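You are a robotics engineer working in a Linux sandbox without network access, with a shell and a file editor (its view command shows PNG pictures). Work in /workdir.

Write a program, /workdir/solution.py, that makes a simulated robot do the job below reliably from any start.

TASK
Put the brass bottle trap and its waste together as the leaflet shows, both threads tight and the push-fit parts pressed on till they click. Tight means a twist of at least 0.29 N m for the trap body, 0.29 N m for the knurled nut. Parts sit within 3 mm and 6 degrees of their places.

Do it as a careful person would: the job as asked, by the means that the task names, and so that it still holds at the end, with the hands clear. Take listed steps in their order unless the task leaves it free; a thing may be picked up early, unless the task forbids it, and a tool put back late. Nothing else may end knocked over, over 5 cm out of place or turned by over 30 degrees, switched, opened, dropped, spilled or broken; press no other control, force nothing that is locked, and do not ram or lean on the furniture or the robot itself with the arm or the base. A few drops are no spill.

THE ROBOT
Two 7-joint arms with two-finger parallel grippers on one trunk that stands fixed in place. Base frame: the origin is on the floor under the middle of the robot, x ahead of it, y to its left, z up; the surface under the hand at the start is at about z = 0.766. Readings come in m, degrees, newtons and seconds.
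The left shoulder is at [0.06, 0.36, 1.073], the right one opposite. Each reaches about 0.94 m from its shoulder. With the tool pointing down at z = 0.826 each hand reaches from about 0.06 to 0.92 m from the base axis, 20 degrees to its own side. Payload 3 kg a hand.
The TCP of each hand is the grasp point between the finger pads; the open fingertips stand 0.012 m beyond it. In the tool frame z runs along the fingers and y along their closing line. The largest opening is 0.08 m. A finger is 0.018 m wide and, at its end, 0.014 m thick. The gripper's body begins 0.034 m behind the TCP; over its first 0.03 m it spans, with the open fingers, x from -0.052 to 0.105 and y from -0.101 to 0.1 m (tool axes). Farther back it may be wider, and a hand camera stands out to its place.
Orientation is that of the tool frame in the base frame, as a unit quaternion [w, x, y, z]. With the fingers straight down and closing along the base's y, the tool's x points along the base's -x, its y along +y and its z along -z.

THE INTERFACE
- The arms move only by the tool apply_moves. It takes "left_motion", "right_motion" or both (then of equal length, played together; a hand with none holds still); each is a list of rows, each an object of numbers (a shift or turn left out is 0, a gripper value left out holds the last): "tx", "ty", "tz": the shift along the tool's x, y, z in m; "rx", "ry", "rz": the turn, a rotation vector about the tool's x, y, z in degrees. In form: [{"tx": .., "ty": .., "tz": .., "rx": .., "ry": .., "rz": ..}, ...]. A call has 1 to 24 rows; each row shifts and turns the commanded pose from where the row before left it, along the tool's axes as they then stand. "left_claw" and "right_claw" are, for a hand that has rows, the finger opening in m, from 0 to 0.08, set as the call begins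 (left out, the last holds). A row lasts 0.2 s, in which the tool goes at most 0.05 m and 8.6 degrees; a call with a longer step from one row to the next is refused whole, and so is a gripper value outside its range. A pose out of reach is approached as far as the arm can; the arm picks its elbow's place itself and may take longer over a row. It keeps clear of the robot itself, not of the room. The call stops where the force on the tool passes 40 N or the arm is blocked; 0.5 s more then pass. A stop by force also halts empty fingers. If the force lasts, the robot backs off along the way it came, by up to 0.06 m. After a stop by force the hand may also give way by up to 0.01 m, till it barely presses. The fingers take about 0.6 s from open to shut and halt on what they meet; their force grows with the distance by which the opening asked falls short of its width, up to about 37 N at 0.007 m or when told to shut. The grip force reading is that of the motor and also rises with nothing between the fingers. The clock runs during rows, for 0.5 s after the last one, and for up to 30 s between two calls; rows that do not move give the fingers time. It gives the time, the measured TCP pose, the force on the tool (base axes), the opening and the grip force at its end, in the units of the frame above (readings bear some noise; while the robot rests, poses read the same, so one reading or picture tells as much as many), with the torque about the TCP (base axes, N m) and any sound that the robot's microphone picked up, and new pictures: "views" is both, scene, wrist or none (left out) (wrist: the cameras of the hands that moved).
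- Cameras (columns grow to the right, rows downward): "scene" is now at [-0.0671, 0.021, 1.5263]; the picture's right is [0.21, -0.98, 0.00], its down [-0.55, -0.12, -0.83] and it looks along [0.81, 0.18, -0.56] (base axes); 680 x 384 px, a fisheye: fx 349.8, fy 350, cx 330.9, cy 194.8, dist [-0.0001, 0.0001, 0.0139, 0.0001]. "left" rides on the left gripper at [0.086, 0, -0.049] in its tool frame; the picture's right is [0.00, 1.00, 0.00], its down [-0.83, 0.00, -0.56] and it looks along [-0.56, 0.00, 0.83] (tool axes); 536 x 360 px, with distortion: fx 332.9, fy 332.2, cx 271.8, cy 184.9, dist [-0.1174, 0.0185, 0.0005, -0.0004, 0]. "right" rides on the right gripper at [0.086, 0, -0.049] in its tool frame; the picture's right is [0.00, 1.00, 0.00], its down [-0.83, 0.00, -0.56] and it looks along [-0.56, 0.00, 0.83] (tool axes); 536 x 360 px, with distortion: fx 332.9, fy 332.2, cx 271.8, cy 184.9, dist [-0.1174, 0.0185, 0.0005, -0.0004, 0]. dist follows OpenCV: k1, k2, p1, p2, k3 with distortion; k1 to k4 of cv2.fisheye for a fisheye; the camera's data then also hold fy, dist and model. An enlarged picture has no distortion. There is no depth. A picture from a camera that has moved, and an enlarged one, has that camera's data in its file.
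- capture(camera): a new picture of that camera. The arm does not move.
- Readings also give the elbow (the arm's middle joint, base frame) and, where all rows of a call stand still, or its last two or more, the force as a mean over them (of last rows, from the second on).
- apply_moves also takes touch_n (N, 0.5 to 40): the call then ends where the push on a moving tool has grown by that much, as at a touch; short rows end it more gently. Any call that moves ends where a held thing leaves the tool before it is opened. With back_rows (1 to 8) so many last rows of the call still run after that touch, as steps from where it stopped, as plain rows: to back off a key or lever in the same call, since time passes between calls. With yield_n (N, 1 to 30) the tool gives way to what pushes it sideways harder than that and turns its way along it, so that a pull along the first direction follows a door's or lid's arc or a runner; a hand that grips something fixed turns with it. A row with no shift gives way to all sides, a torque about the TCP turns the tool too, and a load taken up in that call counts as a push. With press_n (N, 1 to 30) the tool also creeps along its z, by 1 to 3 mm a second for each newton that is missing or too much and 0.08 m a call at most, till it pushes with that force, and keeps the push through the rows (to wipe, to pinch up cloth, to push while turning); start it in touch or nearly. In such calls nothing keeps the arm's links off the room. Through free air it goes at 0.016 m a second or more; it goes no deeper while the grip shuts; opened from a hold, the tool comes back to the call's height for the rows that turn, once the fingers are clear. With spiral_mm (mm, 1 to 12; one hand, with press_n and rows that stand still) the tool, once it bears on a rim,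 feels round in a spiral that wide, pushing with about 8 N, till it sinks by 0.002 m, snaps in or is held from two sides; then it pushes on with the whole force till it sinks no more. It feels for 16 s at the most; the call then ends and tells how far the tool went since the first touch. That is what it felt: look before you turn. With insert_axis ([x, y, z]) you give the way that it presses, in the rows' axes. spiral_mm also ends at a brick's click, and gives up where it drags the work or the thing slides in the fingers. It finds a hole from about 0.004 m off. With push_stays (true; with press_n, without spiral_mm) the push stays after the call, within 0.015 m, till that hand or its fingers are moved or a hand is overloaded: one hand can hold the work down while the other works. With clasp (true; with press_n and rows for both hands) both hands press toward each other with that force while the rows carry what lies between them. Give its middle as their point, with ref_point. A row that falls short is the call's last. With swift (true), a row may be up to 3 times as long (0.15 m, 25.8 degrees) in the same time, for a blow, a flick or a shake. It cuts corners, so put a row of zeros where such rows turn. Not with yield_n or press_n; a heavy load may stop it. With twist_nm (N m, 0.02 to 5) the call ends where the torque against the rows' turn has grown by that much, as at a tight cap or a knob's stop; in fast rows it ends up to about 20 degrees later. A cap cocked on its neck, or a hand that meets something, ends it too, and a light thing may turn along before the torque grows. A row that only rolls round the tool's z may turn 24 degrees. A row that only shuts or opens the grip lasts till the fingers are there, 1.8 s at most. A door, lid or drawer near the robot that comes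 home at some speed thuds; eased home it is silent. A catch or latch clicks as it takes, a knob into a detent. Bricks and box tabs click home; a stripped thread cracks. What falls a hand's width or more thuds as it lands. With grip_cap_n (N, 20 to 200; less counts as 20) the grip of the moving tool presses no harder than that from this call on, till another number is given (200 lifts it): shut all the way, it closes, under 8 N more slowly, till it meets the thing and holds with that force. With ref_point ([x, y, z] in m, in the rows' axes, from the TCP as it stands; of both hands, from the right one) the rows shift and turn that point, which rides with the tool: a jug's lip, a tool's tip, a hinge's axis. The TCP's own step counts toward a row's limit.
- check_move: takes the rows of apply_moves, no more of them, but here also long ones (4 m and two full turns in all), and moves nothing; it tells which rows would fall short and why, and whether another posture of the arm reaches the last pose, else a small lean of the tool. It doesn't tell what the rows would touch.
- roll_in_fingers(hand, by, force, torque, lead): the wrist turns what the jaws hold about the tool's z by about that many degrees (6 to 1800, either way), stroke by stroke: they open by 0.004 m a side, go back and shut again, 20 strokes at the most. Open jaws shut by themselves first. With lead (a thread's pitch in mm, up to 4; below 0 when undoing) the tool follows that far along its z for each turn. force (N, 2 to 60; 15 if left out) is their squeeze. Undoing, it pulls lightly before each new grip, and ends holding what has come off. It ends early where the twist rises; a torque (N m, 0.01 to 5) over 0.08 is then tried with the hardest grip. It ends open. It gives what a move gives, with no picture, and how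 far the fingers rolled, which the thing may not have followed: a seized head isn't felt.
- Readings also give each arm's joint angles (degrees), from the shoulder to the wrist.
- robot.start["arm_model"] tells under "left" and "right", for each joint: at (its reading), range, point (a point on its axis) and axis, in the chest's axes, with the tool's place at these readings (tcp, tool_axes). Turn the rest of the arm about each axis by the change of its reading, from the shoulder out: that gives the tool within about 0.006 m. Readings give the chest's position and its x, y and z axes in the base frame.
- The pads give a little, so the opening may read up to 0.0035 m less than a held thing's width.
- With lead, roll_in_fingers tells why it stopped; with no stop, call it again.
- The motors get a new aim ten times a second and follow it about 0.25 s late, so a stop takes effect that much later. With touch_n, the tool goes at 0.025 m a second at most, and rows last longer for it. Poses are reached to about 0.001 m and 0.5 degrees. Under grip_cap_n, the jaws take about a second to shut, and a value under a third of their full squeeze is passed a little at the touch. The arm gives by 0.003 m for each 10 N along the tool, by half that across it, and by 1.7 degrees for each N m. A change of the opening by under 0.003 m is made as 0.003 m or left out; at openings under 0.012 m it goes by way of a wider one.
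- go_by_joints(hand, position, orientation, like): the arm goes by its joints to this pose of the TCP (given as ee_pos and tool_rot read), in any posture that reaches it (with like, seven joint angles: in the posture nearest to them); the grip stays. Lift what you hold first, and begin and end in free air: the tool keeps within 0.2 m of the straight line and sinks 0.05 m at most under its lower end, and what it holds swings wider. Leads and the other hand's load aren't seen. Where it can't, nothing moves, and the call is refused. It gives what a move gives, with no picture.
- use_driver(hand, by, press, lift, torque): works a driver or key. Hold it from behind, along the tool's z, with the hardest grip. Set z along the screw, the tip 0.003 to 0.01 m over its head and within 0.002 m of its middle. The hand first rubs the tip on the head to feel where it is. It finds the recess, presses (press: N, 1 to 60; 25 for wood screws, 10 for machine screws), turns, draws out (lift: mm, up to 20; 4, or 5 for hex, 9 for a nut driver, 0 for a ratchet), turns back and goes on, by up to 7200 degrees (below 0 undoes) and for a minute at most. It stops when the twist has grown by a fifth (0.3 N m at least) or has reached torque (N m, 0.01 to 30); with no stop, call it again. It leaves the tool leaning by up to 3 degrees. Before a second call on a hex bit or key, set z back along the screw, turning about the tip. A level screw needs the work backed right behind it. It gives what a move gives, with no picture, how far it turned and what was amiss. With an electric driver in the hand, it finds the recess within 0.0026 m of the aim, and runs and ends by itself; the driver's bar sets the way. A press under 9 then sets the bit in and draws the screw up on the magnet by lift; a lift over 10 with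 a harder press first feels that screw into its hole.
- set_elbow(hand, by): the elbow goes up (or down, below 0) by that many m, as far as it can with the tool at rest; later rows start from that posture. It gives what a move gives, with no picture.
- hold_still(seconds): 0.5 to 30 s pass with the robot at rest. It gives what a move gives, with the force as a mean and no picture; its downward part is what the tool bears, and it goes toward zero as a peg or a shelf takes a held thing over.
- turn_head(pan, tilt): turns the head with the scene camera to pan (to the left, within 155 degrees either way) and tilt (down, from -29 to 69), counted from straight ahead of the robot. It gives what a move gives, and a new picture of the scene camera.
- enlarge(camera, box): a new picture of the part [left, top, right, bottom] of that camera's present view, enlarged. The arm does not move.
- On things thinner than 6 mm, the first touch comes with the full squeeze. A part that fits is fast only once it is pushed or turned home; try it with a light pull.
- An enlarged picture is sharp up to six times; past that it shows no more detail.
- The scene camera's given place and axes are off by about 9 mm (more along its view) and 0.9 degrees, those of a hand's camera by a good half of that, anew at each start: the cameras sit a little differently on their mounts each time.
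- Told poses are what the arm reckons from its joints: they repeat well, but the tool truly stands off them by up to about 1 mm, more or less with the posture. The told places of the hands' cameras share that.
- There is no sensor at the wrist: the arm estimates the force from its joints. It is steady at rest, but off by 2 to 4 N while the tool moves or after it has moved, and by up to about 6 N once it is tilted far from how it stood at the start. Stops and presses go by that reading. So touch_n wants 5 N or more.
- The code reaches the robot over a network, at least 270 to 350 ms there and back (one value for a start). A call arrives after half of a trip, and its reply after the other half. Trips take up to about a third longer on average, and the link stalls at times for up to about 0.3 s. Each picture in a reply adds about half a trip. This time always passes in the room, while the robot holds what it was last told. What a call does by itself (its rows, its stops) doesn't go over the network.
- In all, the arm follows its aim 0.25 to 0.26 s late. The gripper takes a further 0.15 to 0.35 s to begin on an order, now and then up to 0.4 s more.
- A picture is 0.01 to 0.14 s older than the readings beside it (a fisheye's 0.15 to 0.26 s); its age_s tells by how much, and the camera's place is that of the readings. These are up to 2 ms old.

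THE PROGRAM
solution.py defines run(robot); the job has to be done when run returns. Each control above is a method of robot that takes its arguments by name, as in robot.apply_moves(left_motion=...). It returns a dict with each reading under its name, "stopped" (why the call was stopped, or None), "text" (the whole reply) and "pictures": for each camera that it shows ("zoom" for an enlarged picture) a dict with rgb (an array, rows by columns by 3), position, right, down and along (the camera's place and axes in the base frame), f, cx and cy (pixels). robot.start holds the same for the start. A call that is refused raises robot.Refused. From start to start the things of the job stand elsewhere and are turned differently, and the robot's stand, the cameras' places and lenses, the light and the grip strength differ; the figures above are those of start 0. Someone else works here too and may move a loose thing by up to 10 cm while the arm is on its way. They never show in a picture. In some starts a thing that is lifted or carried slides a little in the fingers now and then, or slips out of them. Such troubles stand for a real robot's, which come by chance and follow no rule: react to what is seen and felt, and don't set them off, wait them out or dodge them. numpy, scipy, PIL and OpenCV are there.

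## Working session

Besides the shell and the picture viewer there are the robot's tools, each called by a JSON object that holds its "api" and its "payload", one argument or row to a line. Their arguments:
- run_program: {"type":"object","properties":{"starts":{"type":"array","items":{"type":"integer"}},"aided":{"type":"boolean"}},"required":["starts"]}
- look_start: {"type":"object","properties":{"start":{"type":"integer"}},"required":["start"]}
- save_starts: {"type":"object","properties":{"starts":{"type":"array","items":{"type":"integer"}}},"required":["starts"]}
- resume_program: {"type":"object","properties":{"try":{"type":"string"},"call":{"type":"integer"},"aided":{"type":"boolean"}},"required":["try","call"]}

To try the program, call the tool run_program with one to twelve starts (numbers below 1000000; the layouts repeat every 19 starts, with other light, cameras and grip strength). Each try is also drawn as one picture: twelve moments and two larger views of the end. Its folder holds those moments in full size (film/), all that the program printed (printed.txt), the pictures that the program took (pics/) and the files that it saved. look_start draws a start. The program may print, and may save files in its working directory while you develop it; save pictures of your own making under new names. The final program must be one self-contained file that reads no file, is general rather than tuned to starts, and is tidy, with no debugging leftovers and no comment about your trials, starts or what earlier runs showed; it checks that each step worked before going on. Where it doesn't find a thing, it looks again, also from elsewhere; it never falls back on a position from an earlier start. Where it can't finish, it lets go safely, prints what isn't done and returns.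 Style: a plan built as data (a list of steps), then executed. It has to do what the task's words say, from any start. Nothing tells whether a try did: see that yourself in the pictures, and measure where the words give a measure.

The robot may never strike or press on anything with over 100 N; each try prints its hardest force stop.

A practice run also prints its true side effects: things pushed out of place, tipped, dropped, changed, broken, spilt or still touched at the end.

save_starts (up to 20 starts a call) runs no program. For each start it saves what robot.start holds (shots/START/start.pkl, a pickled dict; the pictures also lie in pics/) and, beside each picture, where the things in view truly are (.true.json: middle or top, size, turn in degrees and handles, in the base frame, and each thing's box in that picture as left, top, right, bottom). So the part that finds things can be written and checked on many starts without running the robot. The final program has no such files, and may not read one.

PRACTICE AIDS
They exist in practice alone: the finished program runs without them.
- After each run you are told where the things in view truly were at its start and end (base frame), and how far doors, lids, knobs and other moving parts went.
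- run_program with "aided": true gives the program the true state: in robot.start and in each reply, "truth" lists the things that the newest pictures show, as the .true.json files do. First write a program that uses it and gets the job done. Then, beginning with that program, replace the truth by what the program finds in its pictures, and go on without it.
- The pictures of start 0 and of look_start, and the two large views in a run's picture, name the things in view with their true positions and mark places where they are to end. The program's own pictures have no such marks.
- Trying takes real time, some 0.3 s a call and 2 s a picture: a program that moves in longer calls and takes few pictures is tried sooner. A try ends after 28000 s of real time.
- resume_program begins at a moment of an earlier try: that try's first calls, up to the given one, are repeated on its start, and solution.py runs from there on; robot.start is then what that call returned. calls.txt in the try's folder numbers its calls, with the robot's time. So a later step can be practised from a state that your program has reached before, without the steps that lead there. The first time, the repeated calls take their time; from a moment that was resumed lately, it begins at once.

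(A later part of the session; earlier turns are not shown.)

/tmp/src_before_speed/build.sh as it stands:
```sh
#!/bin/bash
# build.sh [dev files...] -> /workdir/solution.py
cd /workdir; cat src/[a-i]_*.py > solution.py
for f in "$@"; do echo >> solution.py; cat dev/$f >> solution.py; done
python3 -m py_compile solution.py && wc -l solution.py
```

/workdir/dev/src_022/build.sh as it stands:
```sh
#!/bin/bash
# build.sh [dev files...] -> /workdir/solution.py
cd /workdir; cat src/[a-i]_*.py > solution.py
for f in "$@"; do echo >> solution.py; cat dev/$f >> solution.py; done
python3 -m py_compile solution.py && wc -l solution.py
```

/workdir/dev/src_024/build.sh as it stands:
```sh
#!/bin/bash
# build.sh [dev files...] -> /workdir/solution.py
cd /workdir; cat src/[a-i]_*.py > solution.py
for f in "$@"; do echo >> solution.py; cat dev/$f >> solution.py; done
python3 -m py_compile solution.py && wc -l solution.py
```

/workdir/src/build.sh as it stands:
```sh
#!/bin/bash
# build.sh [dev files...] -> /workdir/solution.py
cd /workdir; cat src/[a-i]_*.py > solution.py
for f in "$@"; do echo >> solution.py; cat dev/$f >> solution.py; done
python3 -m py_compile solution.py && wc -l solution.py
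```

```bash
cd /workdir; src/build.sh; cat dev/t_insp.py; cat dev/sm.sh; cat dev/t_moved.py; cat dev/t_none.py
```

```text
1833 solution.py
from kk import *
import sys,time
cv2.setNumThreads(1)
class H:
    def __init__(s,st): s.st=st
    def solids(s): return [(a,s.st['tool']@p) for a,p in fingers(s.st['width'])]
names=sys.argv[2].split(',')
for f in sorted(glob.glob('/workdir/runs/%s/k*_inspect.pkl'%sys.argv[1])):
    d=pickle.load(open(f,'rb'))
    if names!=['all'] and not any(n in d['part'] for n in names): continue
    d=load(f);part=PARTS[d['part']];v=d['view'];t=truth(d,part);st=d['state']
    if not hasattr(v,'grey'): continue
    b=Fitter.__new__(Fitter);b.room=Room(st['kit']);b.room.fitted={PARTS[a]:T for a,T in st['fitted'].items()};b.hand=H(st)
    step=[s for s in PLAN if isinstance(s,PutOn) and s.part is part][0]
    if abs(b.room.fitted[part][2,3]*1e3-step.rest)>1: step=PutOn(part,step.onto,part.seat+8,part.seat,part.seat)
    sc=[];S.better=lambda a,c:(sc.append((a[0],c[0])),better(a,c))[1]
    t0=time.time();T=b.find_on_trap(v,step)
    print(f[14:-12],part.name[:6],'%.1fs'%(time.time()-t0),'seat %.2f'%sc[0][0] if sc else '',' '.join('%.2f'%c for _,c in sc),'->',None if T is None else '%s lean %.0f h %.1f'%(part.middle(T)*1e3,lean_of(T),b.room.height_of(T)-step.rest),'TRUE',t and (t['centre'],t['tilt']),flush=True)
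#!/bin/bash
# sm.sh RUN [from to] : one-line summary of events per step
awk -v a=${2:-0} -v b=${3:-9999} '$1>=a && $1<=b' /workdir/runs/$1/log.txt | python3 -c "
import sys,re
for l in sys.stdin:
    n=l.split()[0] if l.strip() else ''
    if '=====' in l: m=re.search(r'(\d+) ===== (\d+) (.*) cpu (\d+)',l);print('\n[%s t%s c%s] %s:'%(n,m[1],m[4],' '.join(m[3].split()[2:4])),end=' ')
    elif 'EXAMINE' in l: s=re.findall(r' (\d\.\d\d)',l.split('mid')[0].split('None')[0]);print('E'+max(s,default='')[1:]+('!None' if 'None' in l else ''),end=' ')
    elif 'LINEUP' in l: m=re.search(r'change \[([^\]]*)\].*\] \[([^\]]*)\] mid',l);d=max(abs(float(x)) for x in m[1].split());r=max(abs(float(x)) for x in m[2].split());s=re.findall(r' (\d\.\d\d)',l.split('in-hand')[0]);print('LU%s(%.1f,%.0fd)'%(max(s)[1:],d,r),end=' ')
    elif 'LOCATE' in l: m=re.search(r' (-?\d\.\d\d) kit.*moved \[([^\]]*)\]',l);print('L%s(%.1f)'%(m[1][1:],max(abs(float(x)) for x in m[2].split())),end=' ')
    elif 'INSPECT' in l: m=re.search(r'lean ([\d.]+).*height ([\d.]+)',l);s=re.findall(r' (\d\.\d\d)',l.split('mid')[0].split('None')[0]);print('I%s'%max(s,default='')[1:]+('(l%s,h%s)'%(m[1],m[2]) if m else '!None'),end=' ')
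    elif 'TWIST' in l: m=re.search(r'TWIST (\S+) turned (\d+)',l);print('T%s@%s'%(m[1],m[2]),end=' ')
    elif 'PRESSED' in l: print('PRESS',l.split()[-1],end=' ')
    elif 'PRINT' in l: print('<<%s %s>>'%(n,l.split('PRINT')[1].strip().split(': ')[-1][:70]),end=' ')
    elif 'REFUSED' in l: print('<<%s %s>>'%(n,l.split('REFUSED')[1][:90].strip()),end=' ')
    elif 'SURVEY' in l and 'None' in l: print('nosurvey:'+l.split('SURVEY')[1].split('None')[0].strip(),end=' ')
    elif 'Error' in l: print(l.strip(),end=' ')
    elif 'END' in l: print(l.strip())
    if re.search(r'^ *\d+ +\d+ +(apply|go_by)',l):
        if 'spiral' in l: print('SPIRAL',end=' ')
        for h in re.findall(r'heard: ([^\x27]*)',l): print('('+h+')',end=' ')
        if 'leant' in l or 'blocked' in l: print('!!%s CONTACT'%n,end=' ')
"
"""Monte Carlo: is a moved part still graspable? t_moved.py SEED N [names]"""
from kk import *
import sys,time
cv2.setNumThreads(1)
BB={0:(.583,.125),1:(.583,.075),3:(.583,-.025),5:(.683,.025),6:(.683,.125),7:(.583,.025),8:(.633,.075),9:(.683,.075)}
HOME={BLACK_SEAL:(-.055,.135),WASHER:(.022,.145),BODY:(.1,.1645),TUBE:(.175,.11),CATCHER:(.035,-.115),NUT:(.037,-.19),WASTE:(-.05,-.125),WHITE_SEAL:(-.05,-.215),FLANGE:(-.05,-.305),DOME:(.037,-.28)}
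STEPS=[s for s in PLAN if isinstance(s,PutOn)]
class R: pass
def setup(n,step):
    r=R();r.start=pickle.load(open(f'/workdir/shots/{n}/start.pkl','rb'));b=Fitter(r);b.room=room=Room(shift([*BB[n],.775]))
    for s in STEPS:
        if STEPS.index(s)<STEPS.index(step): room.fitted[s.part]=shift(Z*s.part.seat*MM)@turn(Z*-90)
        else: room.loose[s.part]=room.kit@shift([*HOME[s.part],s.part.pedestal*MM])@turn(Z*-90)
    return b
def moved(b,part,rng,gap=.004):
    room=b.room;home=room.loose.pop(part)
    while 1:
        a=rng.uniform(0,6.283);d=rng.uniform(.03,.075)*np.array([np.cos(a),np.sin(a),0]);T=shift(room.ground(home[:3,3]+d)+Z*.0002)@turn(Z*-90)
        pts=np.vstack([apply(p,sh.skin(.004)) for sh,p in part.solids(T)]);pts=pts[pts[:,2]>T[2,3]+.001]
        g=min(sh.distance(apply(inverse(p),pts)).min()-(0 if sh in (COUNTER,BOARD) else gap) for sh,p,_ in room.solids(()))
        if g>0 and np.ptp(room.ground(pts[pts[:,2]<T[2,3]+.004])[:,2])<.001: room.loose[part]=T;return T
if __name__=='__main__':
    rng=np.random.default_rng(int(sys.argv[1]))
    for i in range(int(sys.argv[2])):
        for step in STEPS:
            part=step.part
            if len(sys.argv)>3 and not any(n in part.name for n in sys.argv[3].split(',')): continue
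            n=int(rng.choice(list(BB)));b=setup(n,step);T=moved(b,part,rng);t0=time.time();g=b.plan_grip(step);room=b.room;msg=''
            if g is None and min(part.rim()): g=b.plan_pinch(part)
            if g is not None:
                h=b.hand;j=h.arm.solve(h.rest[None],h.arm.seeds[1:2],40)[0][0]
                r1=clear_routes(room,h.arm,j,h.rest,g.way.path[0],g.way.joints,hand_balls(.06));msg='cost %.1f lean %.0f in %d'%(g.way.cost,180-lean_of(g.way.path[2]),len(r1))
                if g.final:
                    q=h.arm.follow(np.array([g.way.path]),g.way.joints[None])[0][0,-1];room.loose.pop(part);load=part,inverse(g.tool)
                    try:
                        o=b.choose(b.placings(step,load[1]),opening_for(part,10),room.fitted,[h])
                        msg+=' out %d'%len(clear_routes(room,h.arm,q,g.way.path[-1],o.path[0],o.joints,hand_balls(part.width*MM,load)))
                    except Trouble: msg+=' NOPLACE'
                else: msg+=' ASIDE'
            print('%-12s'%part.name,n,(apply(inverse(room.kit),T[:3,3])*1e3).round(),'NONE' if g is None else msg,'%.0fs'%(time.time()-t0),flush=True)
from t_moved import *
cases=[(CATCHER,1,67,-102),(CATCHER,3,-11,-72),(CATCHER,7,41,-85),(TUBE,1,229,77),(TUBE,9,163,76),(TUBE,9,184,79),(NUT,3,34,-160),(NUT,5,4,-152),(NUT,5,53,-163),(NUT,9,-1,-157),(NUT,8,46,-161),(TUBE,1,188,149),(TUBE,7,172,152)]
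for part,n,x,y in cases:
    step=[s for s in STEPS if s.part is part][0];b=setup(n,step);room=b.room;room.loose[part]=pose=shift(room.ground(room.kit[:3,3]+[x*MM,y*MM,0]))
    out=[]
    for play in (14,7):
      for tilt in TILTS[:9]:
        grips=[grip_on(part,pose,pose[2,3],yaw,tilt) for yaw in range(0,360,5)];tools=[pose@g for g in grips if g is not None]
        if not tools: continue
        balls=hand_balls(opening_for(part,play));gaps=room.hand_clearance(np.array([way_in(t) for t in tools]),balls,(part,)).min(axis=1)
        ok=[best_option(room,h.arm,[Option(0,way_in(t)) for t in tools],balls,(part,)) is not None for h in b.hands] if gaps.max()>=0 else ''
        out.append('%d:%.0f%s'%(tilt,gaps.max()*1e3,''.join('LR'[i] for i,o in enumerate(ok) if o)))
      out.append('|')
    print(part.name,n,x,y,' '.join(out),flush=True)
```

```bash
cd /workdir/dev; (timeout 560 python3 t_insp.py '02[1-4]*' black,blue > /tmp/i1.txt 2>&1 &) ; timeout 560 python3 t_insp.py '02[1-4]*' white > /tmp/i2.txt 2>&1; sleep 100; wc -l /tmp/i1.txt /tmp/i2.txt; cut -c1-170 /tmp/i2.txt
```

```text
  38 /tmp/i1.txt
  25 /tmp/i2.txt
  63 total
021_start12/k0308 white  7.8s seat 0.71 0.70 -> [ 686.94  124.64 1009.9 ] lean 0 h 0.9 TRUE ([0.686, 0.124, 1.009], 0)
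021_start2/k0328 white  7.4s seat 0.11 0.16 -> None TRUE ([0.549, -0.094, 0.786], 16)
021_start2/k0330 white  6.4s seat 0.06 0.18 -> None TRUE ([0.549, -0.094, 0.786], 16)
021_start2/k0354 white  6.2s seat 0.06 0.18 -> None TRUE ([0.543, -0.091, 0.787], 9)
021_start2/k0356 white  6.4s seat 0.10 0.20 -> None TRUE ([0.543, -0.091, 0.787], 9)
021_start2/k0381 white  6.0s seat 0.73 0.74 -> [ 583.09  125.86 1008.19] lean 0 h 0.2 TRUE ([0.583, 0.126, 1.009], 0)
021_start3/k0279 white  6.8s seat 0.65 0.64 -> [ 582.28  -24.71 1009.63] lean 0 h 0.3 TRUE ([0.583, -0.025, 1.009], 0)
021_start9/k0298 white  7.1s seat 0.72 0.73 -> [ 681.49   76.18 1009.45] lean 0 h 0.5 TRUE ([0.683, 0.075, 1.009], 0)
022_start120/k0289 white  6.2s seat 0.65 0.64 -> [ 687.68  123.08 1009.59] lean 0 h 0.8 TRUE ([0.686, 0.124, 1.009], 0)
022_start121/k0321 white  7.1s seat 0.73 0.74 -> [ 581.17   25.08 1010.31] lean 0 h 1.3 TRUE ([0.582, 0.025, 1.009], 0)
022_start122/k0317 white  6.7s seat 0.66 0.77 -> [ 633.01   74.6  1013.11] lean 6 h 4.1 TRUE ([0.634, 0.075, 1.012], 6)
024_start1/k0350 white  5.7s seat 0.14 0.23 -> None TRUE ([0.551, -0.077, 0.778], 0)
024_start1/k0352 white  7.1s seat 0.05 0.18 -> None TRUE ([0.551, -0.077, 0.778], 0)
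024_start1/k0379 white  6.5s seat 0.33 0.76 -> [ 581.54   78.33 1013.13] lean 9 h 4.2 TRUE ([0.582, 0.078, 1.013], 9)
024_start1/k0389 white  6.5s seat 0.59 0.71 -> [ 582.27   78.13 1012.39] lean 8 h 3.4 TRUE ([0.582, 0.078, 1.013], 8)
024_start1/k0399 white  6.9s seat 0.70 0.70 -> [ 582.19   76.09 1009.77] lean 0 h 0.8 TRUE ([0.583, 0.076, 1.009], 0)
024_start11/k0334 white  5.6s seat 0.04 0.13 -> None TRUE ([0.65, -0.107, 0.778], 0)
024_start11/k0336 white  5.3s seat 0.11 0.25 -> None TRUE ([0.65, -0.107, 0.778], 0)
024_start11/k0362 white  6.0s seat 0.05 0.17 -> None TRUE ([0.608, -0.06, 0.782], 8)
024_start11/k0364 white  6.5s seat 0.09 0.33 -> None TRUE ([0.608, -0.06, 0.782], 8)
024_start11/k0401 white  6.1s seat 0.68 0.69 -> [ 683.34   27.11 1010.46] lean 0 h 1.2 TRUE ([0.683, 0.026, 1.009], 0)
024_start20/k0351 white  5.5s seat 0.11 0.20 -> None TRUE ([0.568, -0.017, 0.778], 180)
024_start20/k0353 white  5.9s seat 0.17 0.12 -> None TRUE ([0.568, -0.017, 0.778], 180)
024_start4/k0302 white  6.4s seat 0.59 0.76 -> [ 582.64   75.34 1012.22] lean 8 h 3.3 TRUE ([0.582, 0.076, 1.012], 7)
024_start4/k0312 white  6.3s seat 0.73 0.73 -> [ 583.68   74.37 1009.  ] lean 0 h -0.0 TRUE ([0.584, 0.075, 1.009], 0)
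```

```bash
cd /workdir/dev; (timeout 570 python3 t_insp.py '024*' body,tube,nut,waste,flange,catcher,dome > /tmp/i3.txt 2>&1 &) ; sleep 240; cut -c1-170 /tmp/i1.txt; cut -c1-170 /tmp/i3.txt
```

```text
021_start12/k0050 black  8.2s seat 0.50 0.70 -> [685.04 124.23 850.56] lean 21 h 7.2 TRUE ([0.683, 0.125, 0.852], 17)
021_start12/k0058 black  7.8s seat 0.29 0.70 -> [683.97 122.7  851.28] lean 15 h 7.9 TRUE ([0.682, 0.125, 0.853], 19)
021_start12/k0066 black  8.8s seat 0.53 0.53 -> [685.49 124.93 845.12] lean 0 h 1.6 TRUE ([0.684, 0.125, 0.843], 0)
021_start12/k0167 blue w 9.0s seat 0.73 0.76 -> [685.75 123.66 915.93] lean 0 h 0.5 TRUE ([0.684, 0.124, 0.915], 0)
021_start2/k0050 black  8.9s seat 0.54 0.55 -> [583.34 125.9  843.65] lean 0 h 1.2 TRUE ([0.583, 0.126, 0.843], 0)
021_start2/k0158 blue w 8.3s seat 0.00 0.69 -> [585.71 124.58 971.89] lean 13 h 57.6 TRUE ([0.584, 0.125, 0.975], 13)
021_start2/k0169 blue w 12.8s seat 0.39 0.40 -> None TRUE ([0.584, 0.125, 0.915], 0)
021_start2/k0171 blue w 9.7s seat 0.52 0.62 -> [585.03 127.03 915.47] lean 8 h 1.1 TRUE ([0.584, 0.125, 0.915], 0)
021_start3/k0050 black  6.2s seat 0.51 0.53 -> [584.05 -24.13 845.93] lean 0 h 2.1 TRUE ([0.584, -0.025, 0.843], 0)
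021_start3/k0156 blue w 9.7s seat 0.72 0.72 -> [583.79 -23.68 916.77] lean 0 h 1.1 TRUE ([0.583, -0.024, 0.915], 0)
021_start9/k0050 black  7.4s seat 0.71 0.60 -> [684.37  74.23 845.18] lean 0 h 1.7 TRUE ([0.683, 0.075, 0.843], 0)
021_start9/k0146 blue w 8.7s seat 0.75 0.76 -> [686.48  74.32 915.6 ] lean 0 h 0.2 TRUE ([0.684, 0.075, 0.915], 0)
022_start116/k0050 black  7.2s seat 0.55 0.72 -> [581.28 124.01 853.55] lean 24 h 10.3 TRUE ([0.581, 0.124, 0.854], 24)
022_start116/k0059 black  7.4s seat 0.23 0.69 -> [579.37 122.37 855.25] lean 25 h 12.0 TRUE ([0.58, 0.123, 0.855], 27)
022_start116/k0066 black  7.3s seat 0.56 0.64 -> [578.7  122.52 856.12] lean 30 h 12.9 TRUE ([0.58, 0.123, 0.855], 26)
022_start116/k0074 black  7.7s seat 0.14 0.72 -> [575.88 120.43 855.35] lean 31 h 12.2 TRUE ([0.576, 0.121, 0.855], 32)
022_start116/k0076 black  6.8s seat 0.36 0.66 -> [575.36 119.72 857.7 ] lean 30 h 14.5 TRUE ([0.576, 0.121, 0.855], 32)
022_start116/k0077 black  7.0s seat 0.36 0.67 -> [575.51 119.89 857.58] lean 29 h 14.4 TRUE ([0.576, 0.121, 0.855], 32)
022_start116/k0079 black  8.3s seat 0.14 0.72 -> [575.01 121.16 856.78] lean 32 h 13.7 TRUE ([0.576, 0.121, 0.855], 32)
022_start116/k0171 black  6.0s seat 0.39 0.80 -> [574.91 121.12 856.91] lean 29 h 13.7 TRUE ([0.576, 0.121, 0.855], 32)
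022_start116/k0172 black  5.9s seat 0.42 0.81 -> [574.81 120.97 857.16] lean 29 h 14.0 TRUE ([0.576, 0.121, 0.855], 32)
022_start120/k0051 black  5.3s seat 0.66 0.67 -> [684.21 123.5  845.86] lean 0 h 2.6 TRUE ([0.683, 0.125, 0.843], 0)
022_start120/k0149 blue w 6.3s seat 0.76 0.74 -> [686.4  122.56 916.37] lean 0 h 1.2 TRUE ([0.685, 0.124, 0.915], 0)
022_start121/k0050 black  6.4s seat 0.64 0.63 -> [582.41  24.12 844.69] lean 0 h 1.2 TRUE ([0.583, 0.025, 0.843], 0)
022_start121/k0191 blue w 6.2s seat 0.77 0.77 -> [582.89  22.53 915.61] lean 0 h 0.2 TRUE ([0.583, 0.024, 0.915], 0)
022_start122/k0057 black  5.3s seat 0.68 0.69 -> [633.9   75.15 845.05] lean 0 h 1.5 TRUE ([0.633, 0.075, 0.843], 0)
022_start122/k0166 blue w 6.8s seat 0.78 0.78 -> [635.84  74.04 916.53] lean 0 h 1.1 TRUE ([0.634, 0.075, 0.915], 0)
022_start127/k0047 black  5.4s seat 0.04 0.72 -> [595.12   2.85 835.5 ] lean 80 h -5.6 TRUE ([0.596, 0.002, 0.836], 82)
022_start127/k0049 black  5.7s seat 0.17 0.66 -> [596.86   6.13 831.6 ] lean 82 h -9.4 TRUE ([0.596, 0.002, 0.836], 82)
022_start127/k0133 black  5.0s seat 0.22 0.66 -> [597.85   3.59 832.73] lean 82 h -8.3 TRUE ([0.596, 0.002, 0.836], 82)
022_start127/k0134 black  5.4s seat 0.26 0.67 -> [596.92   2.99 834.07] lean 82 h -7.0 TRUE ([0.596, 0.002, 0.836], 82)
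022_start127/k0136 black  4.7s seat 0.19 0.77 -> [595.67   1.57 836.56] lean 80 h -4.6 TRUE ([0.596, 0.002, 0.836], 82)
022_start127/k0137 black  5.0s seat 0.17 0.77 -> [595.51   1.75 836.88] lean 79 h -4.3 TRUE ([0.596, 0.002, 0.836], 82)
022_start127/k0139 black  5.3s seat 0.20 0.66 -> [597.59   3.26 833.29] lean 82 h -7.8 TRUE ([0.596, 0.002, 0.836], 82)
022_start127/k0140 black  5.2s seat 0.22 0.67 -> [596.55   2.55 834.62] lean 82 h -6.4 TRUE ([0.596, 0.002, 0.836], 82)
022_start129/k0050 black  4.8s seat 0.69 0.69 -> [682.57  75.83 845.4 ] lean 0 h 1.9 TRUE ([0.683, 0.075, 0.843], 0)
023_start3/k0051 black  4.7s seat 0.13 0.56 -> [584.07 -27.44 855.38] lean 24 h 11.8 TRUE ([0.583, -0.027, 0.854], 25)
023_start3/k0061 black  5.1s seat 0.28 0.64 -> [584.41 -24.65 853.12] lean 15 h 9.4 TRUE ([0.583, -0.025, 0.852], 16)
023_start3/k0069 black  4.7s seat 0.54 0.49 -> [583.5  -23.84 844.75] lean 0 h 0.9 TRUE ([0.582, -0.025, 0.843], 0)
023_start5/k0051 black  5.9s seat 0.59 0.58 -> [680.99  25.75 845.37] lean 0 h 2.3 TRUE ([0.682, 0.025, 0.843], 0)
023_start5/k0052 black  6.4s seat 0.60 0.60 -> [681.01  25.77 845.67] lean 0 h 2.6 TRUE ([0.682, 0.025, 0.843], 0)
023_start6/k0052 black  6.0s seat 0.08 0.25 -> None TRUE ([0.648, 0.195, 0.785], 163)
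023_start6/k0054 black  5.9s seat 0.10 0.10 -> None TRUE ([0.648, 0.195, 0.785], 163)
023_start6/k0118 black  6.3s seat 0.21 0.58 -> [679.04 148.91 828.26] lean 84 h -12.6 TRUE ([0.679, 0.151, 0.83], 96)
023_start6/k0120 black  5.3s seat 0.10 0.74 -> [678.49 149.51 830.42] lean 84 h -10.4 TRUE ([0.679, 0.151, 0.83], 96)
023_start6/k0121 black  5.8s seat 0.08 0.72 -> [678.46 149.37 830.77] lean 84 h -10.1 TRUE ([0.679, 0.151, 0.83], 96)
023_start6/k0157 black  5.6s seat 0.11 0.57 -> [678.77 149.16 829.86] lean 85 h -11.0 TRUE ([0.679, 0.151, 0.83], 96)
023_start6/k0159 black  5.4s seat 0.11 0.75 -> [678.27 148.8  831.59] lean 84 h -9.3 TRUE ([0.679, 0.151, 0.83], 96)
023_start6/k0160 black  5.2s seat 0.08 0.74 -> [678.48 149.52 830.54] lean 84 h -10.3 TRUE ([0.679, 0.151, 0.83], 96)
023_start6/k0181 black  5.6s seat 0.02 0.02 -> None TRUE ([0.488, 0.128, 0.768], 180)
023_start6/k0183 black  5.4s seat 0.10 0.10 -> None TRUE ([0.488, 0.128, 0.768], 180)
023_start6/k0213 black  7.1s seat 0.03 0.03 -> None TRUE ([0.596, 0.122, 0.777], 180)
023_start6/k0215 black  6.6s seat 0.03 0.03 -> None TRUE ([0.596, 0.122, 0.777], 180)
023_start6/k0250 black  6.1s seat 0.44 0.62 -> [683.39 122.31 851.7 ] lean 12 h 8.7 TRUE ([0.683, 0.125, 0.853], 165)
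023_start6/k0251 black  5.3s seat 0.36 0.62 -> [683.83 122.24 851.2 ] lean 11 h 8.1 TRUE ([0.683, 0.125, 0.853], 165)
023_start6/k0260 black  5.7s seat 0.71 0.71 -> [682.86 123.35 844.61] lean 0 h 1.5 TRUE ([0.683, 0.125, 0.843], 180)
023_start7/k0052 black  5.3s seat 0.59 0.72 -> [580.42  26.02 853.71] lean 21 h 10.3 TRUE ([0.582, 0.025, 0.853], 18)
023_start7/k0063 black  6.4s seat 0.69 0.64 -> [581.58  24.88 845.81] lean 0 h 2.2 TRUE ([0.583, 0.025, 0.843], 0)
023_start8/k0051 black  6.2s seat 0.33 0.60 -> [635.03  76.04 853.8 ] lean 21 h 10.9 TRUE ([0.634, 0.076, 0.853], 22)
023_start8/k0052 black  6.0s seat 0.25 0.60 -> [635.86  75.18 852.  ] lean 20 h 9.1 TRUE ([0.634, 0.076, 0.853], 22)
023_start8/k0062 black  5.0s seat 0.64 0.58 -> [634.11  74.87 845.69] lean 0 h 2.6 TRUE ([0.633, 0.075, 0.843], 0)
023_start9/k0052 black  5.4s seat 0.16 0.62 -> [676.11  98.07 837.29] lean 82 h -4.2 TRUE ([0.675, 0.099, 0.836], 81)
023_start9/k0053 black  5.6s seat 0.14 0.62 -> [675.73  98.23 837.97] lean 82 h -3.5 TRUE ([0.675, 0.099, 0.836], 81)
023_start9/k0055 black  4.8s seat 0.02 0.75 -> [676.22  98.89 837.38] lean 82 h -4.1 TRUE ([0.675, 0.099, 0.836], 81)
023_start9/k0105 black  5.0s seat 0.50 0.75 -> [684.38  75.54 853.85] lean 27 h 10.5 TRUE ([0.683, 0.077, 0.854], 25)
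023_start9/k0115 black  5.6s seat 0.72 0.70 -> [684.89  73.92 845.51] lean 0 h 1.9 TRUE ([0.683, 0.074, 0.843], 0)
024_start1/k0051 black  5.4s seat 0.61 0.54 -> [581.96  75.12 845.46] lean 0 h 2.0 TRUE ([0.583, 0.075, 0.843], 0)
024_start1/k0174 blue w 5.9s seat 0.00 0.05 -> None TRUE ([0.598, 0.184, 0.782], 12)
024_start1/k0176 blue w 6.3s seat 0.00 0.00 -> None TRUE ([0.598, 0.184, 0.782], 12)
024_start1/k0201 blue w 5.0s seat 0.76 0.76 -> [582.38  74.25 915.82] lean 0 h 0.4 TRUE ([0.583, 0.075, 0.915], 0)
024_start11/k0051 black  5.3s seat 0.60 0.28 -> [683.07  26.64 845.47] lean 0 h 1.7 TRUE ([0.683, 0.026, 0.843], 0)
024_start11/k0163 blue w 5.9s seat 0.00 0.00 -> None TRUE ([0.693, 0.115, 0.778], 180)
024_start11/k0165 blue w 6.5s seat 0.00 0.00 -> None TRUE ([0.693, 0.115, 0.778], 180)
024_start11/k0191 blue w 4.4s seat 0.75 0.76 -> [685.69  25.01 915.7 ] lean 0 h 0.0 TRUE ([0.684, 0.025, 0.915], 180)
024_start13/k0051 black  5.5s seat 0.54 0.60 -> [579.97  23.44 844.81] lean 5 h 1.3 TRUE ([0.582, 0.025, 0.843], 0)
024_start13/k0151 blue w 5.7s seat 0.00 0.83 -> [579.35  25.3  976.6 ] lean 28 h 61.6 TRUE ([0.581, 0.026, 0.976], 25)
024_start13/k0163 blue w 8.7s seat 0.07 0.85 -> [579.73  22.36 976.67] lean 25 h 61.6 TRUE ([0.582, 0.024, 0.976], 17)
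024_start13/k0176 blue w 8.2s seat 0.41 0.58 -> [582.19  26.07 919.15] lean 9 h 3.8 TRUE ([0.583, 0.024, 0.915], 0)
024_start13/k0185 blue w 6.8s seat 0.54 0.60 -> [580.89  22.93 916.5 ] lean 4 h 1.1 TRUE ([0.583, 0.024, 0.915], 0)
024_start14/k0051 black  4.6s seat 0.54 0.24 -> [632.83  75.5  845.67] lean 0 h 1.7 TRUE ([0.634, 0.075, 0.843], 0)
024_start14/k0160 blue w 7.2s seat 0.00 0.00 -> None TRUE ([0.63, 0.164, 0.778], 0)
024_start1/k0070 trap b 1.5s seat 0.63 0.65 -> [582.64  74.78 885.  ] lean 0 h -0.0 TRUE ([0.586, 0.059, 0.885], 0)
024_start1/k0132 trap b 1.3s seat 0.63 0.63 -> [582.48  74.72 879.  ] lean 0 h 0.0 TRUE ([0.583, 0.059, 0.879], 0)
024_start1/k0153 inlet  1.2s seat 0.71 0.31 -> [583.19  71.89 923.  ] lean 0 h -0.0 TRUE ([0.583, 0.075, 0.923], 0)
024_start1/k0220 knurle 6.0s seat 0.68 0.69 -> [583.07  75.22 918.5 ] lean 0 h 0.0 TRUE ([0.583, 0.075, 0.918], 0)
024_start1/k0299 knurle 3.2s seat 0.70 0.70 -> [581.86  74.7  912.5 ] lean 0 h 0.0 TRUE ([0.583, 0.075, 0.912], 0)
024_start1/k0320 waste  1.6s seat 0.56 0.57 -> [583.65  75.49 987.  ] lean 0 h -0.0 TRUE ([0.583, 0.075, 0.988], 0)
024_start1/k0328 waste  2.0s seat 0.62 0.41 -> [583.17  75.62 987.  ] lean 0 h -0.0 TRUE ([0.583, 0.075, 0.987], 0)
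024_start1/k0419 flange 3.3s seat 0.67 0.68 -> [ 583.07   75.82 1010.18] lean 0 h 1.2 TRUE ([0.583, 0.076, 1.01], 0)
024_start1/k0427 flange 3.4s seat 0.69 0.70 -> [ 582.91   75.6  1009.05] lean 0 h 0.0 TRUE ([0.583, 0.075, 1.009], 0)
024_start1/k0451 hair c 1.9s seat 0.65 0.67 -> [ 583.39   76.43 1018.  ] lean 0 h -0.0 TRUE ([0.583, 0.076, 1.018], 0)
024_start1/k0471 dome 2.5s seat 0.78 0.55 -> [ 583.14   76.14 1034.5 ] lean 0 h 0.0 TRUE ([0.583, 0.076, 1.035], 0)
024_start11/k0069 trap b 1.6s seat 0.62 0.62 -> [684.32  24.89 885.3 ] lean 0 h -0.0 TRUE ([0.685, 0.009, 0.885], 0)
024_start11/k0107 trap b 1.6s seat 0.58 0.58 -> [684.58  26.45 879.3 ] lean 0 h -0.0 TRUE ([0.683, 0.01, 0.879], 0)
024_start11/k0127 inlet  1.2s seat 0.41 0.76 -> [689.22  18.87 940.38] lean 5 h 17.3 TRUE ([0.681, 0.028, 0.947], 5)
024_start11/k0135 inlet  1.3s seat 0.33 0.71 -> [679.37  26.51 940.47] lean 5 h 17.4 TRUE ([0.681, 0.028, 0.947], 5)
024_start11/k0143 inlet  1.6s seat 0.74 0.61 -> [684.79  25.37 923.3 ] lean 0 h -0.0 TRUE ([0.683, 0.026, 0.923], 0)
024_start11/k0210 knurle 6.8s seat 0.64 0.65 -> [682.77  25.91 919.45] lean 0 h 0.6 TRUE ([0.683, 0.025, 0.918], 0)
024_start11/k0292 knurle 3.4s seat 0.68 0.68 -> [681.02  25.98 912.8 ] lean 0 h 0.0 TRUE ([0.683, 0.025, 0.912], 0)
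024_start11/k0313 waste  1.8s seat 0.53 0.34 -> [682.31  26.43 987.3 ] lean 0 h 0.0 TRUE ([0.683, 0.026, 0.987], 0)
024_start11/k0421 flange 2.9s seat 0.67 0.65 -> [ 682.23   25.82 1011.27] lean 0 h 2.0 TRUE ([0.683, 0.026, 1.01], 0)
024_start11/k0429 flange 3.2s seat 0.62 0.62 -> [ 682.21   26.08 1010.32] lean 0 h 1.0 TRUE ([0.683, 0.026, 1.009], 0)
024_start11/k0448 hair c 1.5s seat 0.62 0.63 -> [ 682.13   26.18 1018.36] lean 0 h 0.1 TRUE ([0.683, 0.026, 1.018], 0)
024_start11/k0467 dome 2.2s seat 0.66 0.66 -> [ 682.94   27.46 1034.8 ] lean 0 h -0.0 TRUE ([0.683, 0.026, 1.035], 0)
024_start13/k0070 trap b 1.5s seat 0.64 0.65 -> [581.63  23.11 885.  ] lean 0 h -0.0 TRUE ([0.586, 0.009, 0.885], 0)
024_start13/k0109 trap b 1.5s seat 0.60 0.65 -> [580.64  23.49 879.  ] lean 0 h 0.0 TRUE ([0.583, 0.009, 0.879], 0)
024_start13/k0129 inlet  1.9s seat 0.69 0.37 -> [581.06  20.25 923.  ] lean 0 h -0.0 TRUE ([0.583, 0.024, 0.923], 0)
024_start14/k0070 trap b 1.9s seat 0.58 0.58 -> [632.43  75.26 885.5 ] lean 0 h -0.0 TRUE ([0.635, 0.059, 0.885], 0)
024_start14/k0120 trap b 1.6s seat 0.64 0.64 -> [632.72  76.02 879.5 ] lean 0 h -0.0 TRUE ([0.632, 0.06, 0.879], 0)
024_start14/k0141 inlet  1.2s seat 0.75 0.44 -> [633.55  73.79 923.5 ] lean 0 h -0.0 TRUE ([0.633, 0.075, 0.923], 0)
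024_start20/k0072 trap b 1.7s seat 0.68 0.68 -> [584.32  75.51 884.4 ] lean 0 h -0.0 TRUE ([0.585, 0.059, 0.885], 0)
024_start20/k0126 trap b 2.3s seat 0.61 0.63 -> [585.36  75.4  878.4 ] lean 0 h 0.0 TRUE ([0.583, 0.06, 0.879], 0)
024_start20/k0147 inlet  1.8s seat 0.73 0.59 -> [585.32  75.01 922.4 ] lean 0 h -0.0 TRUE ([0.583, 0.076, 0.923], 0)
024_start20/k0225 knurle 5.1s seat 0.64 0.65 -> [583.46  74.9  918.37] lean 0 h 0.5 TRUE ([0.583, 0.075, 0.918], 0)
024_start20/k0301 knurle 3.2s seat 0.67 0.68 -> [581.54  73.93 911.9 ] lean 0 h 0.0 TRUE ([0.583, 0.074, 0.912], 0)
024_start20/k0322 waste  1.5s seat 0.54 0.55 -> [583.92  74.83 986.4 ] lean 0 h -0.0 TRUE ([0.583, 0.074, 0.988], 0)
024_start20/k0330 waste  1.8s seat 0.59 0.62 -> [583.58  74.4  986.4 ] lean 0 h -0.0 TRUE ([0.583, 0.075, 0.987], 0)
024_start20/k0373 flange 3.2s seat 0.70 0.70 -> [ 583.08   74.15 1008.4 ] lean 0 h -0.0 TRUE ([0.583, 0.075, 1.009], 0)
024_start20/k0397 hair c 1.6s seat 0.63 0.69 -> [ 582.07   75.64 1024.08] lean 8 h 6.9 TRUE ([0.583, 0.075, 1.018], 0)
024_start20/k0407 hair c 1.6s seat 0.60 0.66 -> [ 581.29   73.54 1025.17] lean 12 h 8.1 TRUE ([0.583, 0.075, 1.018], 0)
024_start20/k0416 hair c 1.6s seat 0.62 0.65 -> [ 582.82   75.25 1017.72] lean 0 h 0.3 TRUE ([0.583, 0.075, 1.018], 0)
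024_start20/k0436 dome 2.3s seat 0.72 0.73 -> [ 583.45   74.02 1033.9 ] lean 0 h 0.0 TRUE ([0.583, 0.074, 1.035], 0)
024_start4/k0071 trap b 1.6s seat 0.64 0.64 -> [584.92  74.19 885.  ] lean 0 h -0.0 TRUE ([0.586, 0.06, 0.885], 0)
024_start4/k0113 trap b 1.5s seat 0.65 0.66 -> [585.57  74.73 879.  ] lean 0 h 0.0 TRUE ([0.584, 0.06, 0.879], 0)
024_start4/k0151 inlet  1.3s seat 0.73 0.36 -> [586.4   71.22 923.  ] lean 0 h -0.0 TRUE ([0.584, 0.075, 0.923], 0)
024_start4/k0188 knurle 6.3s seat 0.69 0.69 -> [584.1   74.92 918.51] lean 0 h 0.0 TRUE ([0.584, 0.075, 0.918], 0)
024_start4/k0261 knurle 3.3s seat 0.73 0.73 -> [584.38  74.   912.5 ] lean 0 h 0.0 TRUE ([0.584, 0.075, 0.912], 0)
024_start4/k0281 waste  1.6s seat 0.60 0.26 -> [584.25  74.27 987.  ] lean 0 h -0.0 TRUE ([0.584, 0.075, 0.987], 0)
024_start4/k0332 flange 3.1s seat 0.71 0.74 -> [ 584.25   74.08 1009.  ] lean 0 h -0.0 TRUE ([0.584, 0.075, 1.009], 0)
024_start4/k0352 hair c 1.5s seat 0.61 0.54 -> [ 584.4    74.75 1018.  ] lean 0 h -0.0 TRUE ([0.584, 0.075, 1.018], 0)
024_start4/k0371 dome 2.5s seat 0.79 0.55 -> [ 585.2    74.66 1034.5 ] lean 0 h 0.0 TRUE ([0.585, 0.075, 1.035], 0)
```

```bash
cd /workdir; src/build.sh hook.py; cp -r src dev/src_025
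```

```text
1962 solution.py
```

{"api": "run_program", "payload": {
  "starts": [200,201,202,203,204,205]
}}

```text
start 200: the program ran to its end; ended at 924 s after 398 calls; force stops 0; side effects: none; picture: runs/025_start200/film.png
truly, at the start (base frame, m): black seal middle [0.528, 0.21, 0.785], turned -90.0 degrees; inlet tube middle [0.758, 0.185, 0.83], turned -90.0 degrees; blue washer middle [0.605, 0.22, 0.786], turned -90.0 degrees; white seal middle [0.533, -0.14, 0.786], turned -90.0 degrees; hair catcher middle [0.618, -0.04, 0.793], turned -90.0 degrees; trap body middle [0.683, 0.224, 0.808], turned -90.0 degrees; knurled nut middle [0.62, -0.115, 0.784], turned -90.0 degrees; waste body middle [0.533, -0.05, 0.8], turned -90.0 degrees; waste flange middle [0.533, -0.23, 0.784], turned -90.0 degrees; waste dome middle [0.62, -0.205, 0.783], turned -90.0 degrees; wad of toilet paper middle [0.624, 0.328, 0.785], turned 121.0 degrees; lid middle [0.6, 0.41, 0.814], turned -90.0 degrees; wad of toilet paper middle [0.53, 0.338, 0.783], turned 8.0 degrees; face cream jar middle [0.6, 0.41, 0.791], turned -90.0 degrees; trap bottle middle [0.583, 0.075, 0.816], turned -90.0 degrees; bottle trap leaflet middle [0.735, -0.085, 0.923], turned -90.0 degrees
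truly, at the end (base frame, m): black seal middle [0.584, 0.076, 0.843], turned -113.0 degrees; inlet tube middle [0.584, 0.076, 0.923], turned -70.0 degrees; blue washer middle [0.584, 0.076, 0.915], turned 150.0 degrees; white seal middle [0.584, 0.076, 1.009], turned -120.0 degrees; hair catcher middle [0.585, 0.075, 1.018], turned -67.0 degrees; trap body middle [0.583, 0.06, 0.879], turned -93.0 degrees; knurled nut middle [0.584, 0.076, 0.912], turned -54.0 degrees; waste body middle [0.584, 0.076, 0.987], turned -90.0 degrees; waste flange middle [0.584, 0.076, 1.009], turned -60.0 degrees; waste dome middle [0.585, 0.075, 1.035], turned -30.0 degrees; wad of toilet paper middle [0.53, 0.338, 0.783], turned 8.0 degrees; toothbrush middle [0.52, 0.48, 0.774], turned 92.0 degrees; lid middle [0.6, 0.41, 0.814], turned -90.0 degrees; face cream jar middle [0.6, 0.41, 0.791], turned -90.0 degrees; wad of toilet paper middle [0.624, 0.328, 0.785], turned 121.0 degrees; nail brush middle [0.62, 0.56, 0.783], turned -100.0 degrees
The trap is put together.

start 201: the program ran to its end; ended at 873 s after 365 calls; force stops 0; side effects: none; picture: runs/025_start201/film.png
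truly, at the start (base frame, m): black seal middle [0.628, 0.16, 0.785], turned -90.0 degrees; inlet tube middle [0.858, 0.135, 0.83], turned -90.0 degrees; blue washer middle [0.705, 0.17, 0.786], turned -90.0 degrees; white seal middle [0.633, -0.19, 0.786], turned -90.0 degrees; hair catcher middle [0.718, -0.09, 0.793], turned -90.0 degrees; trap body middle [0.783, 0.174, 0.808], turned -90.0 degrees; knurled nut middle [0.72, -0.165, 0.784], turned -90.0 degrees; waste body middle [0.633, -0.1, 0.8], turned -90.0 degrees; waste flange middle [0.633, -0.28, 0.784], turned -90.0 degrees; waste dome middle [0.72, -0.255, 0.783], turned -90.0 degrees; wad of toilet paper middle [0.63, 0.288, 0.783], turned 8.0 degrees; lid middle [0.7, 0.36, 0.814], turned -90.0 degrees; wad of toilet paper middle [0.724, 0.278, 0.785], turned 121.0 degrees; face cream jar middle [0.7, 0.36, 0.791], turned -90.0 degrees; toothbrush middle [0.62, 0.43, 0.774], turned 92.0 degrees; trap bottle middle [0.683, 0.025, 0.816], turned -90.0 degrees
truly, at the end (base frame, m): black seal middle [0.683, 0.025, 0.843], turned -112.0 degrees; inlet tube middle [0.683, 0.025, 0.923], turned -73.0 degrees; blue washer middle [0.683, 0.025, 0.915], turned 155.0 degrees; white seal middle [0.683, 0.025, 1.009], turned -148.0 degrees; hair catcher middle [0.683, 0.024, 1.018], turned -9.0 degrees; trap body middle [0.682, 0.009, 0.879], turned -91.0 degrees; knurled nut middle [0.683, 0.025, 0.912], turned -63.0 degrees; waste body middle [0.683, 0.025, 0.987], turned -99.0 degrees; waste flange middle [0.683, 0.025, 1.009], turned -58.0 degrees; waste dome middle [0.683, 0.024, 1.035], turned -57.0 degrees; toothbrush middle [0.62, 0.43, 0.774], turned 92.0 degrees; wad of toilet paper middle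 [0.63, 0.288, 0.783], turned 8.0 degrees
The trap is put together.

start 202: the program ran to its end; ended at 865 s after 356 calls; force stops 0; side effects: none; picture: runs/025_start202/film.png
truly, at the start (base frame, m): black seal middle [0.628, 0.26, 0.785], turned -90.0 degrees; inlet tube middle [0.858, 0.235, 0.83], turned -90.0 degrees; blue washer middle [0.705, 0.27, 0.786], turned -90.0 degrees; white seal middle [0.633, -0.09, 0.786], turned -90.0 degrees; hair catcher middle [0.718, 0.01, 0.793], turned -90.0 degrees; trap body middle [0.783, 0.274, 0.808], turned -90.0 degrees; knurled nut middle [0.72, -0.065, 0.784], turned -90.0 degrees; waste body middle [0.633, 0.0, 0.8], turned -90.0 degrees; waste flange middle [0.633, -0.18, 0.784], turned -90.0 degrees; waste dome middle [0.72, -0.155, 0.783], turned -90.0 degrees; wad of toilet paper middle [0.63, 0.388, 0.783], turned 8.0 degrees; trap bottle middle [0.683, 0.125, 0.816], turned -90.0 degrees; lid middle [0.7, 0.46, 0.814], turned -90.0 degrees; wad of toilet paper middle [0.724, 0.378, 0.785], turned 121.0 degrees; face cream jar middle [0.7, 0.46, 0.791], turned -90.0 degrees; bottle trap leaflet middle [0.835, -0.035, 0.923], turned -90.0 degrees
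truly, at the end (base frame, m): black seal middle [0.685, 0.124, 0.843], turned -105.0 degrees; inlet tube middle [0.685, 0.124, 0.923], turned -62.0 degrees; blue washer middle [0.686, 0.124, 0.915], turned 166.0 degrees; white seal middle [0.685, 0.123, 1.009], turned -74.0 degrees; hair catcher middle [0.686, 0.124, 1.018], turned -80.0 degrees; trap body middle [0.685, 0.108, 0.879], turned -91.0 degrees; knurled nut middle [0.685, 0.124, 0.912], turned -71.0 degrees; waste body middle [0.685, 0.124, 0.987], turned -101.0 degrees; waste flange middle [0.685, 0.124, 1.009], turned -101.0 degrees; waste dome middle [0.686, 0.124, 1.035], turned -60.0 degrees; wad of toilet paper middle [0.63, 0.388, 0.783], turned 8.0 degrees; toothbrush middle [0.62, 0.53, 0.774], turned 92.0 degrees
The trap is put together.

start 203: the program ran to its end; ended at 922 s after 386 calls; force stops 0; side effects: none; picture: runs/025_start203/film.png
truly, at the start (base frame, m): black seal middle [0.528, 0.16, 0.785], turned -90.0 degrees; inlet tube middle [0.758, 0.135, 0.83], turned -90.0 degrees; blue washer middle [0.605, 0.17, 0.786], turned -90.0 degrees; white seal middle [0.533, -0.19, 0.786], turned -90.0 degrees; hair catcher middle [0.618, -0.09, 0.793], turned -90.0 degrees; trap body middle [0.683, 0.174, 0.808], turned -90.0 degrees; knurled nut middle [0.62, -0.165, 0.784], turned -90.0 degrees; waste body middle [0.533, -0.1, 0.8], turned -90.0 degrees; waste flange middle [0.533, -0.28, 0.784], turned -90.0 degrees; waste dome middle [0.62, -0.255, 0.783], turned -90.0 degrees; bottle trap leaflet middle [0.735, -0.135, 0.923], turned -90.0 degrees; lid middle [0.6, 0.36, 0.814], turned -90.0 degrees; wad of toilet paper middle [0.53, 0.288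, 0.783], turned 8.0 degrees; wad of toilet paper middle [0.624, 0.278, 0.785], turned 121.0 degrees; face cream jar middle [0.6, 0.36, 0.791], turned -90.0 degrees; toothbrush middle [0.52, 0.43, 0.774], turned 92.0 degrees
truly, at the end (base frame, m): black seal middle [0.583, 0.024, 0.843], turned -113.0 degrees; inlet tube middle [0.583, 0.025, 0.923], turned -71.0 degrees; blue washer middle [0.583, 0.025, 0.915], turned -162.0 degrees; white seal middle [0.583, 0.025, 1.009], turned -90.0 degrees; hair catcher middle [0.583, 0.024, 1.018], turned -11.0 degrees; trap body middle [0.582, 0.008, 0.879], turned -92.0 degrees; knurled nut middle [0.583, 0.024, 0.912], turned -72.0 degrees; waste body middle [0.583, 0.025, 0.987], turned -92.0 degrees; waste flange middle [0.583, 0.025, 1.009], turned -60.0 degrees; waste dome middle [0.583, 0.024, 1.035], turned -30.0 degrees; toothbrush middle [0.52, 0.43, 0.774], turned 92.0 degrees; wad of toilet paper middle [0.53, 0.288, 0.783], turned 8.0 degrees; lid middle [0.6, 0.36, 0.814], turned -90.0 degrees; face cream jar middle [0.6, 0.36, 0.791], turned -90.0 degrees; nail brush middle [0.62, 0.51, 0.783], turned -100.0 degrees; sponge middle [0.54, 0.63, 0.782]
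Trying to put the knurled nut on the inlet tube: it slipped out of the fingers
The trap is put together.

start 204: the program ran to its end; ended at 837 s after 373 calls; force stops 0; side effects: none; picture: runs/025_start204/film.png
truly, at the start (base frame, m): black seal middle [0.578, 0.21, 0.785], turned -90.0 degrees; inlet tube middle [0.808, 0.185, 0.83], turned -90.0 degrees; blue washer middle [0.655, 0.22, 0.786], turned -90.0 degrees; white seal middle [0.583, -0.14, 0.786], turned -90.0 degrees; hair catcher middle [0.668, -0.04, 0.793], turned -90.0 degrees; trap body middle [0.733, 0.224, 0.808], turned -90.0 degrees; knurled nut middle [0.67, -0.115, 0.784], turned -90.0 degrees; waste body middle [0.583, -0.05, 0.8], turned -90.0 degrees; waste flange middle [0.583, -0.23, 0.784], turned -90.0 degrees; waste dome middle [0.67, -0.205, 0.783], turned -90.0 degrees; bottle trap leaflet middle [0.785, -0.085, 0.923], turned -90.0 degrees; trap bottle middle [0.633, 0.075, 0.816], turned -90.0 degrees; wad of toilet paper middle [0.58, 0.338, 0.783], turned 8.0 degrees; wad of toilet paper middle [0.674, 0.328, 0.785], turned 121.0 degrees; bottle trap board middle [0.688, -0.005, 0.779], turned -90.0 degrees; lid middle [0.65, 0.41, 0.814], turned -90.0 degrees
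truly, at the end (base frame, m): black seal middle [0.633, 0.074, 0.843], turned -127.0 degrees; inlet tube middle [0.633, 0.075, 0.923], turned -70.0 degrees; blue washer middle [0.633, 0.075, 0.915], turned 165.0 degrees; white seal middle [0.633, 0.075, 1.009], turned -103.0 degrees; hair catcher middle [0.632, 0.074, 1.018], turned -16.0 degrees; trap body middle [0.632, 0.059, 0.879], turned -92.0 degrees; knurled nut middle [0.633, 0.075, 0.912], turned -67.0 degrees; waste body middle [0.633, 0.075, 0.987], turned -90.0 degrees; waste flange middle [0.633, 0.075, 1.009], turned -70.0 degrees; waste dome middle [0.632, 0.074, 1.035], turned -49.0 degrees; toothbrush middle [0.57, 0.48, 0.774], turned 92.0 degrees; wad of toilet paper middle [0.58, 0.338, 0.783], turned 8.0 degrees; lid middle [0.65, 0.41, 0.814], turned -90.0 degrees; face cream jar middle [0.65, 0.41, 0.791], turned -90.0 degrees
Trying to put the knurled nut on the inlet tube: it slipped out of the fingers
The trap is put together.

start 205: the program ran to its end; ended at 837 s after 351 calls; force stops 0; side effects: none; picture: runs/025_start205/film.png
truly, at the start (base frame, m): black seal middle [0.628, 0.21, 0.785], turned -90.0 degrees; inlet tube middle [0.858, 0.185, 0.83], turned -90.0 degrees; blue washer middle [0.705, 0.22, 0.786], turned -90.0 degrees; white seal middle [0.633, -0.14, 0.786], turned -90.0 degrees; hair catcher middle [0.718, -0.04, 0.793], turned -90.0 degrees; trap body middle [0.783, 0.224, 0.808], turned -90.0 degrees; knurled nut middle [0.72, -0.115, 0.784], turned -90.0 degrees; waste body middle [0.633, -0.05, 0.8], turned -90.0 degrees; waste flange middle [0.633, -0.23, 0.784], turned -90.0 degrees; waste dome middle [0.72, -0.205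, 0.783], turned -90.0 degrees; wad of toilet paper middle [0.63, 0.338, 0.783], turned 8.0 degrees; lid middle [0.7, 0.41, 0.814], turned -90.0 degrees; wad of toilet paper middle [0.724, 0.328, 0.785], turned 121.0 degrees; trap bottle middle [0.683, 0.075, 0.816], turned -90.0 degrees; face cream jar middle [0.7, 0.41, 0.791], turned -90.0 degrees; bottle trap leaflet middle [0.835, -0.085, 0.923], turned -90.0 degrees
truly, at the end (base frame, m): black seal middle [0.685, 0.074, 0.843], turned -103.0 degrees; inlet tube middle [0.685, 0.074, 0.923], turned -65.0 degrees; blue washer middle [0.686, 0.074, 0.915], turned -154.0 degrees; white seal middle [0.686, 0.074, 1.009], turned -130.0 degrees; hair catcher middle [0.685, 0.073, 1.018], turned -10.0 degrees; trap body middle [0.684, 0.058, 0.879], turned -92.0 degrees; knurled nut middle [0.685, 0.074, 0.912], turned -64.0 degrees; waste body middle [0.685, 0.074, 0.987], turned -101.0 degrees; waste flange middle [0.685, 0.074, 1.009], turned -60.0 degrees; waste dome middle [0.685, 0.073, 1.035], turned -60.0 degrees; toothbrush middle [0.62, 0.48, 0.774], turned 92.0 degrees; wad of toilet paper middle [0.63, 0.338, 0.783], turned 8.0 degrees
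The trap is put together.
```

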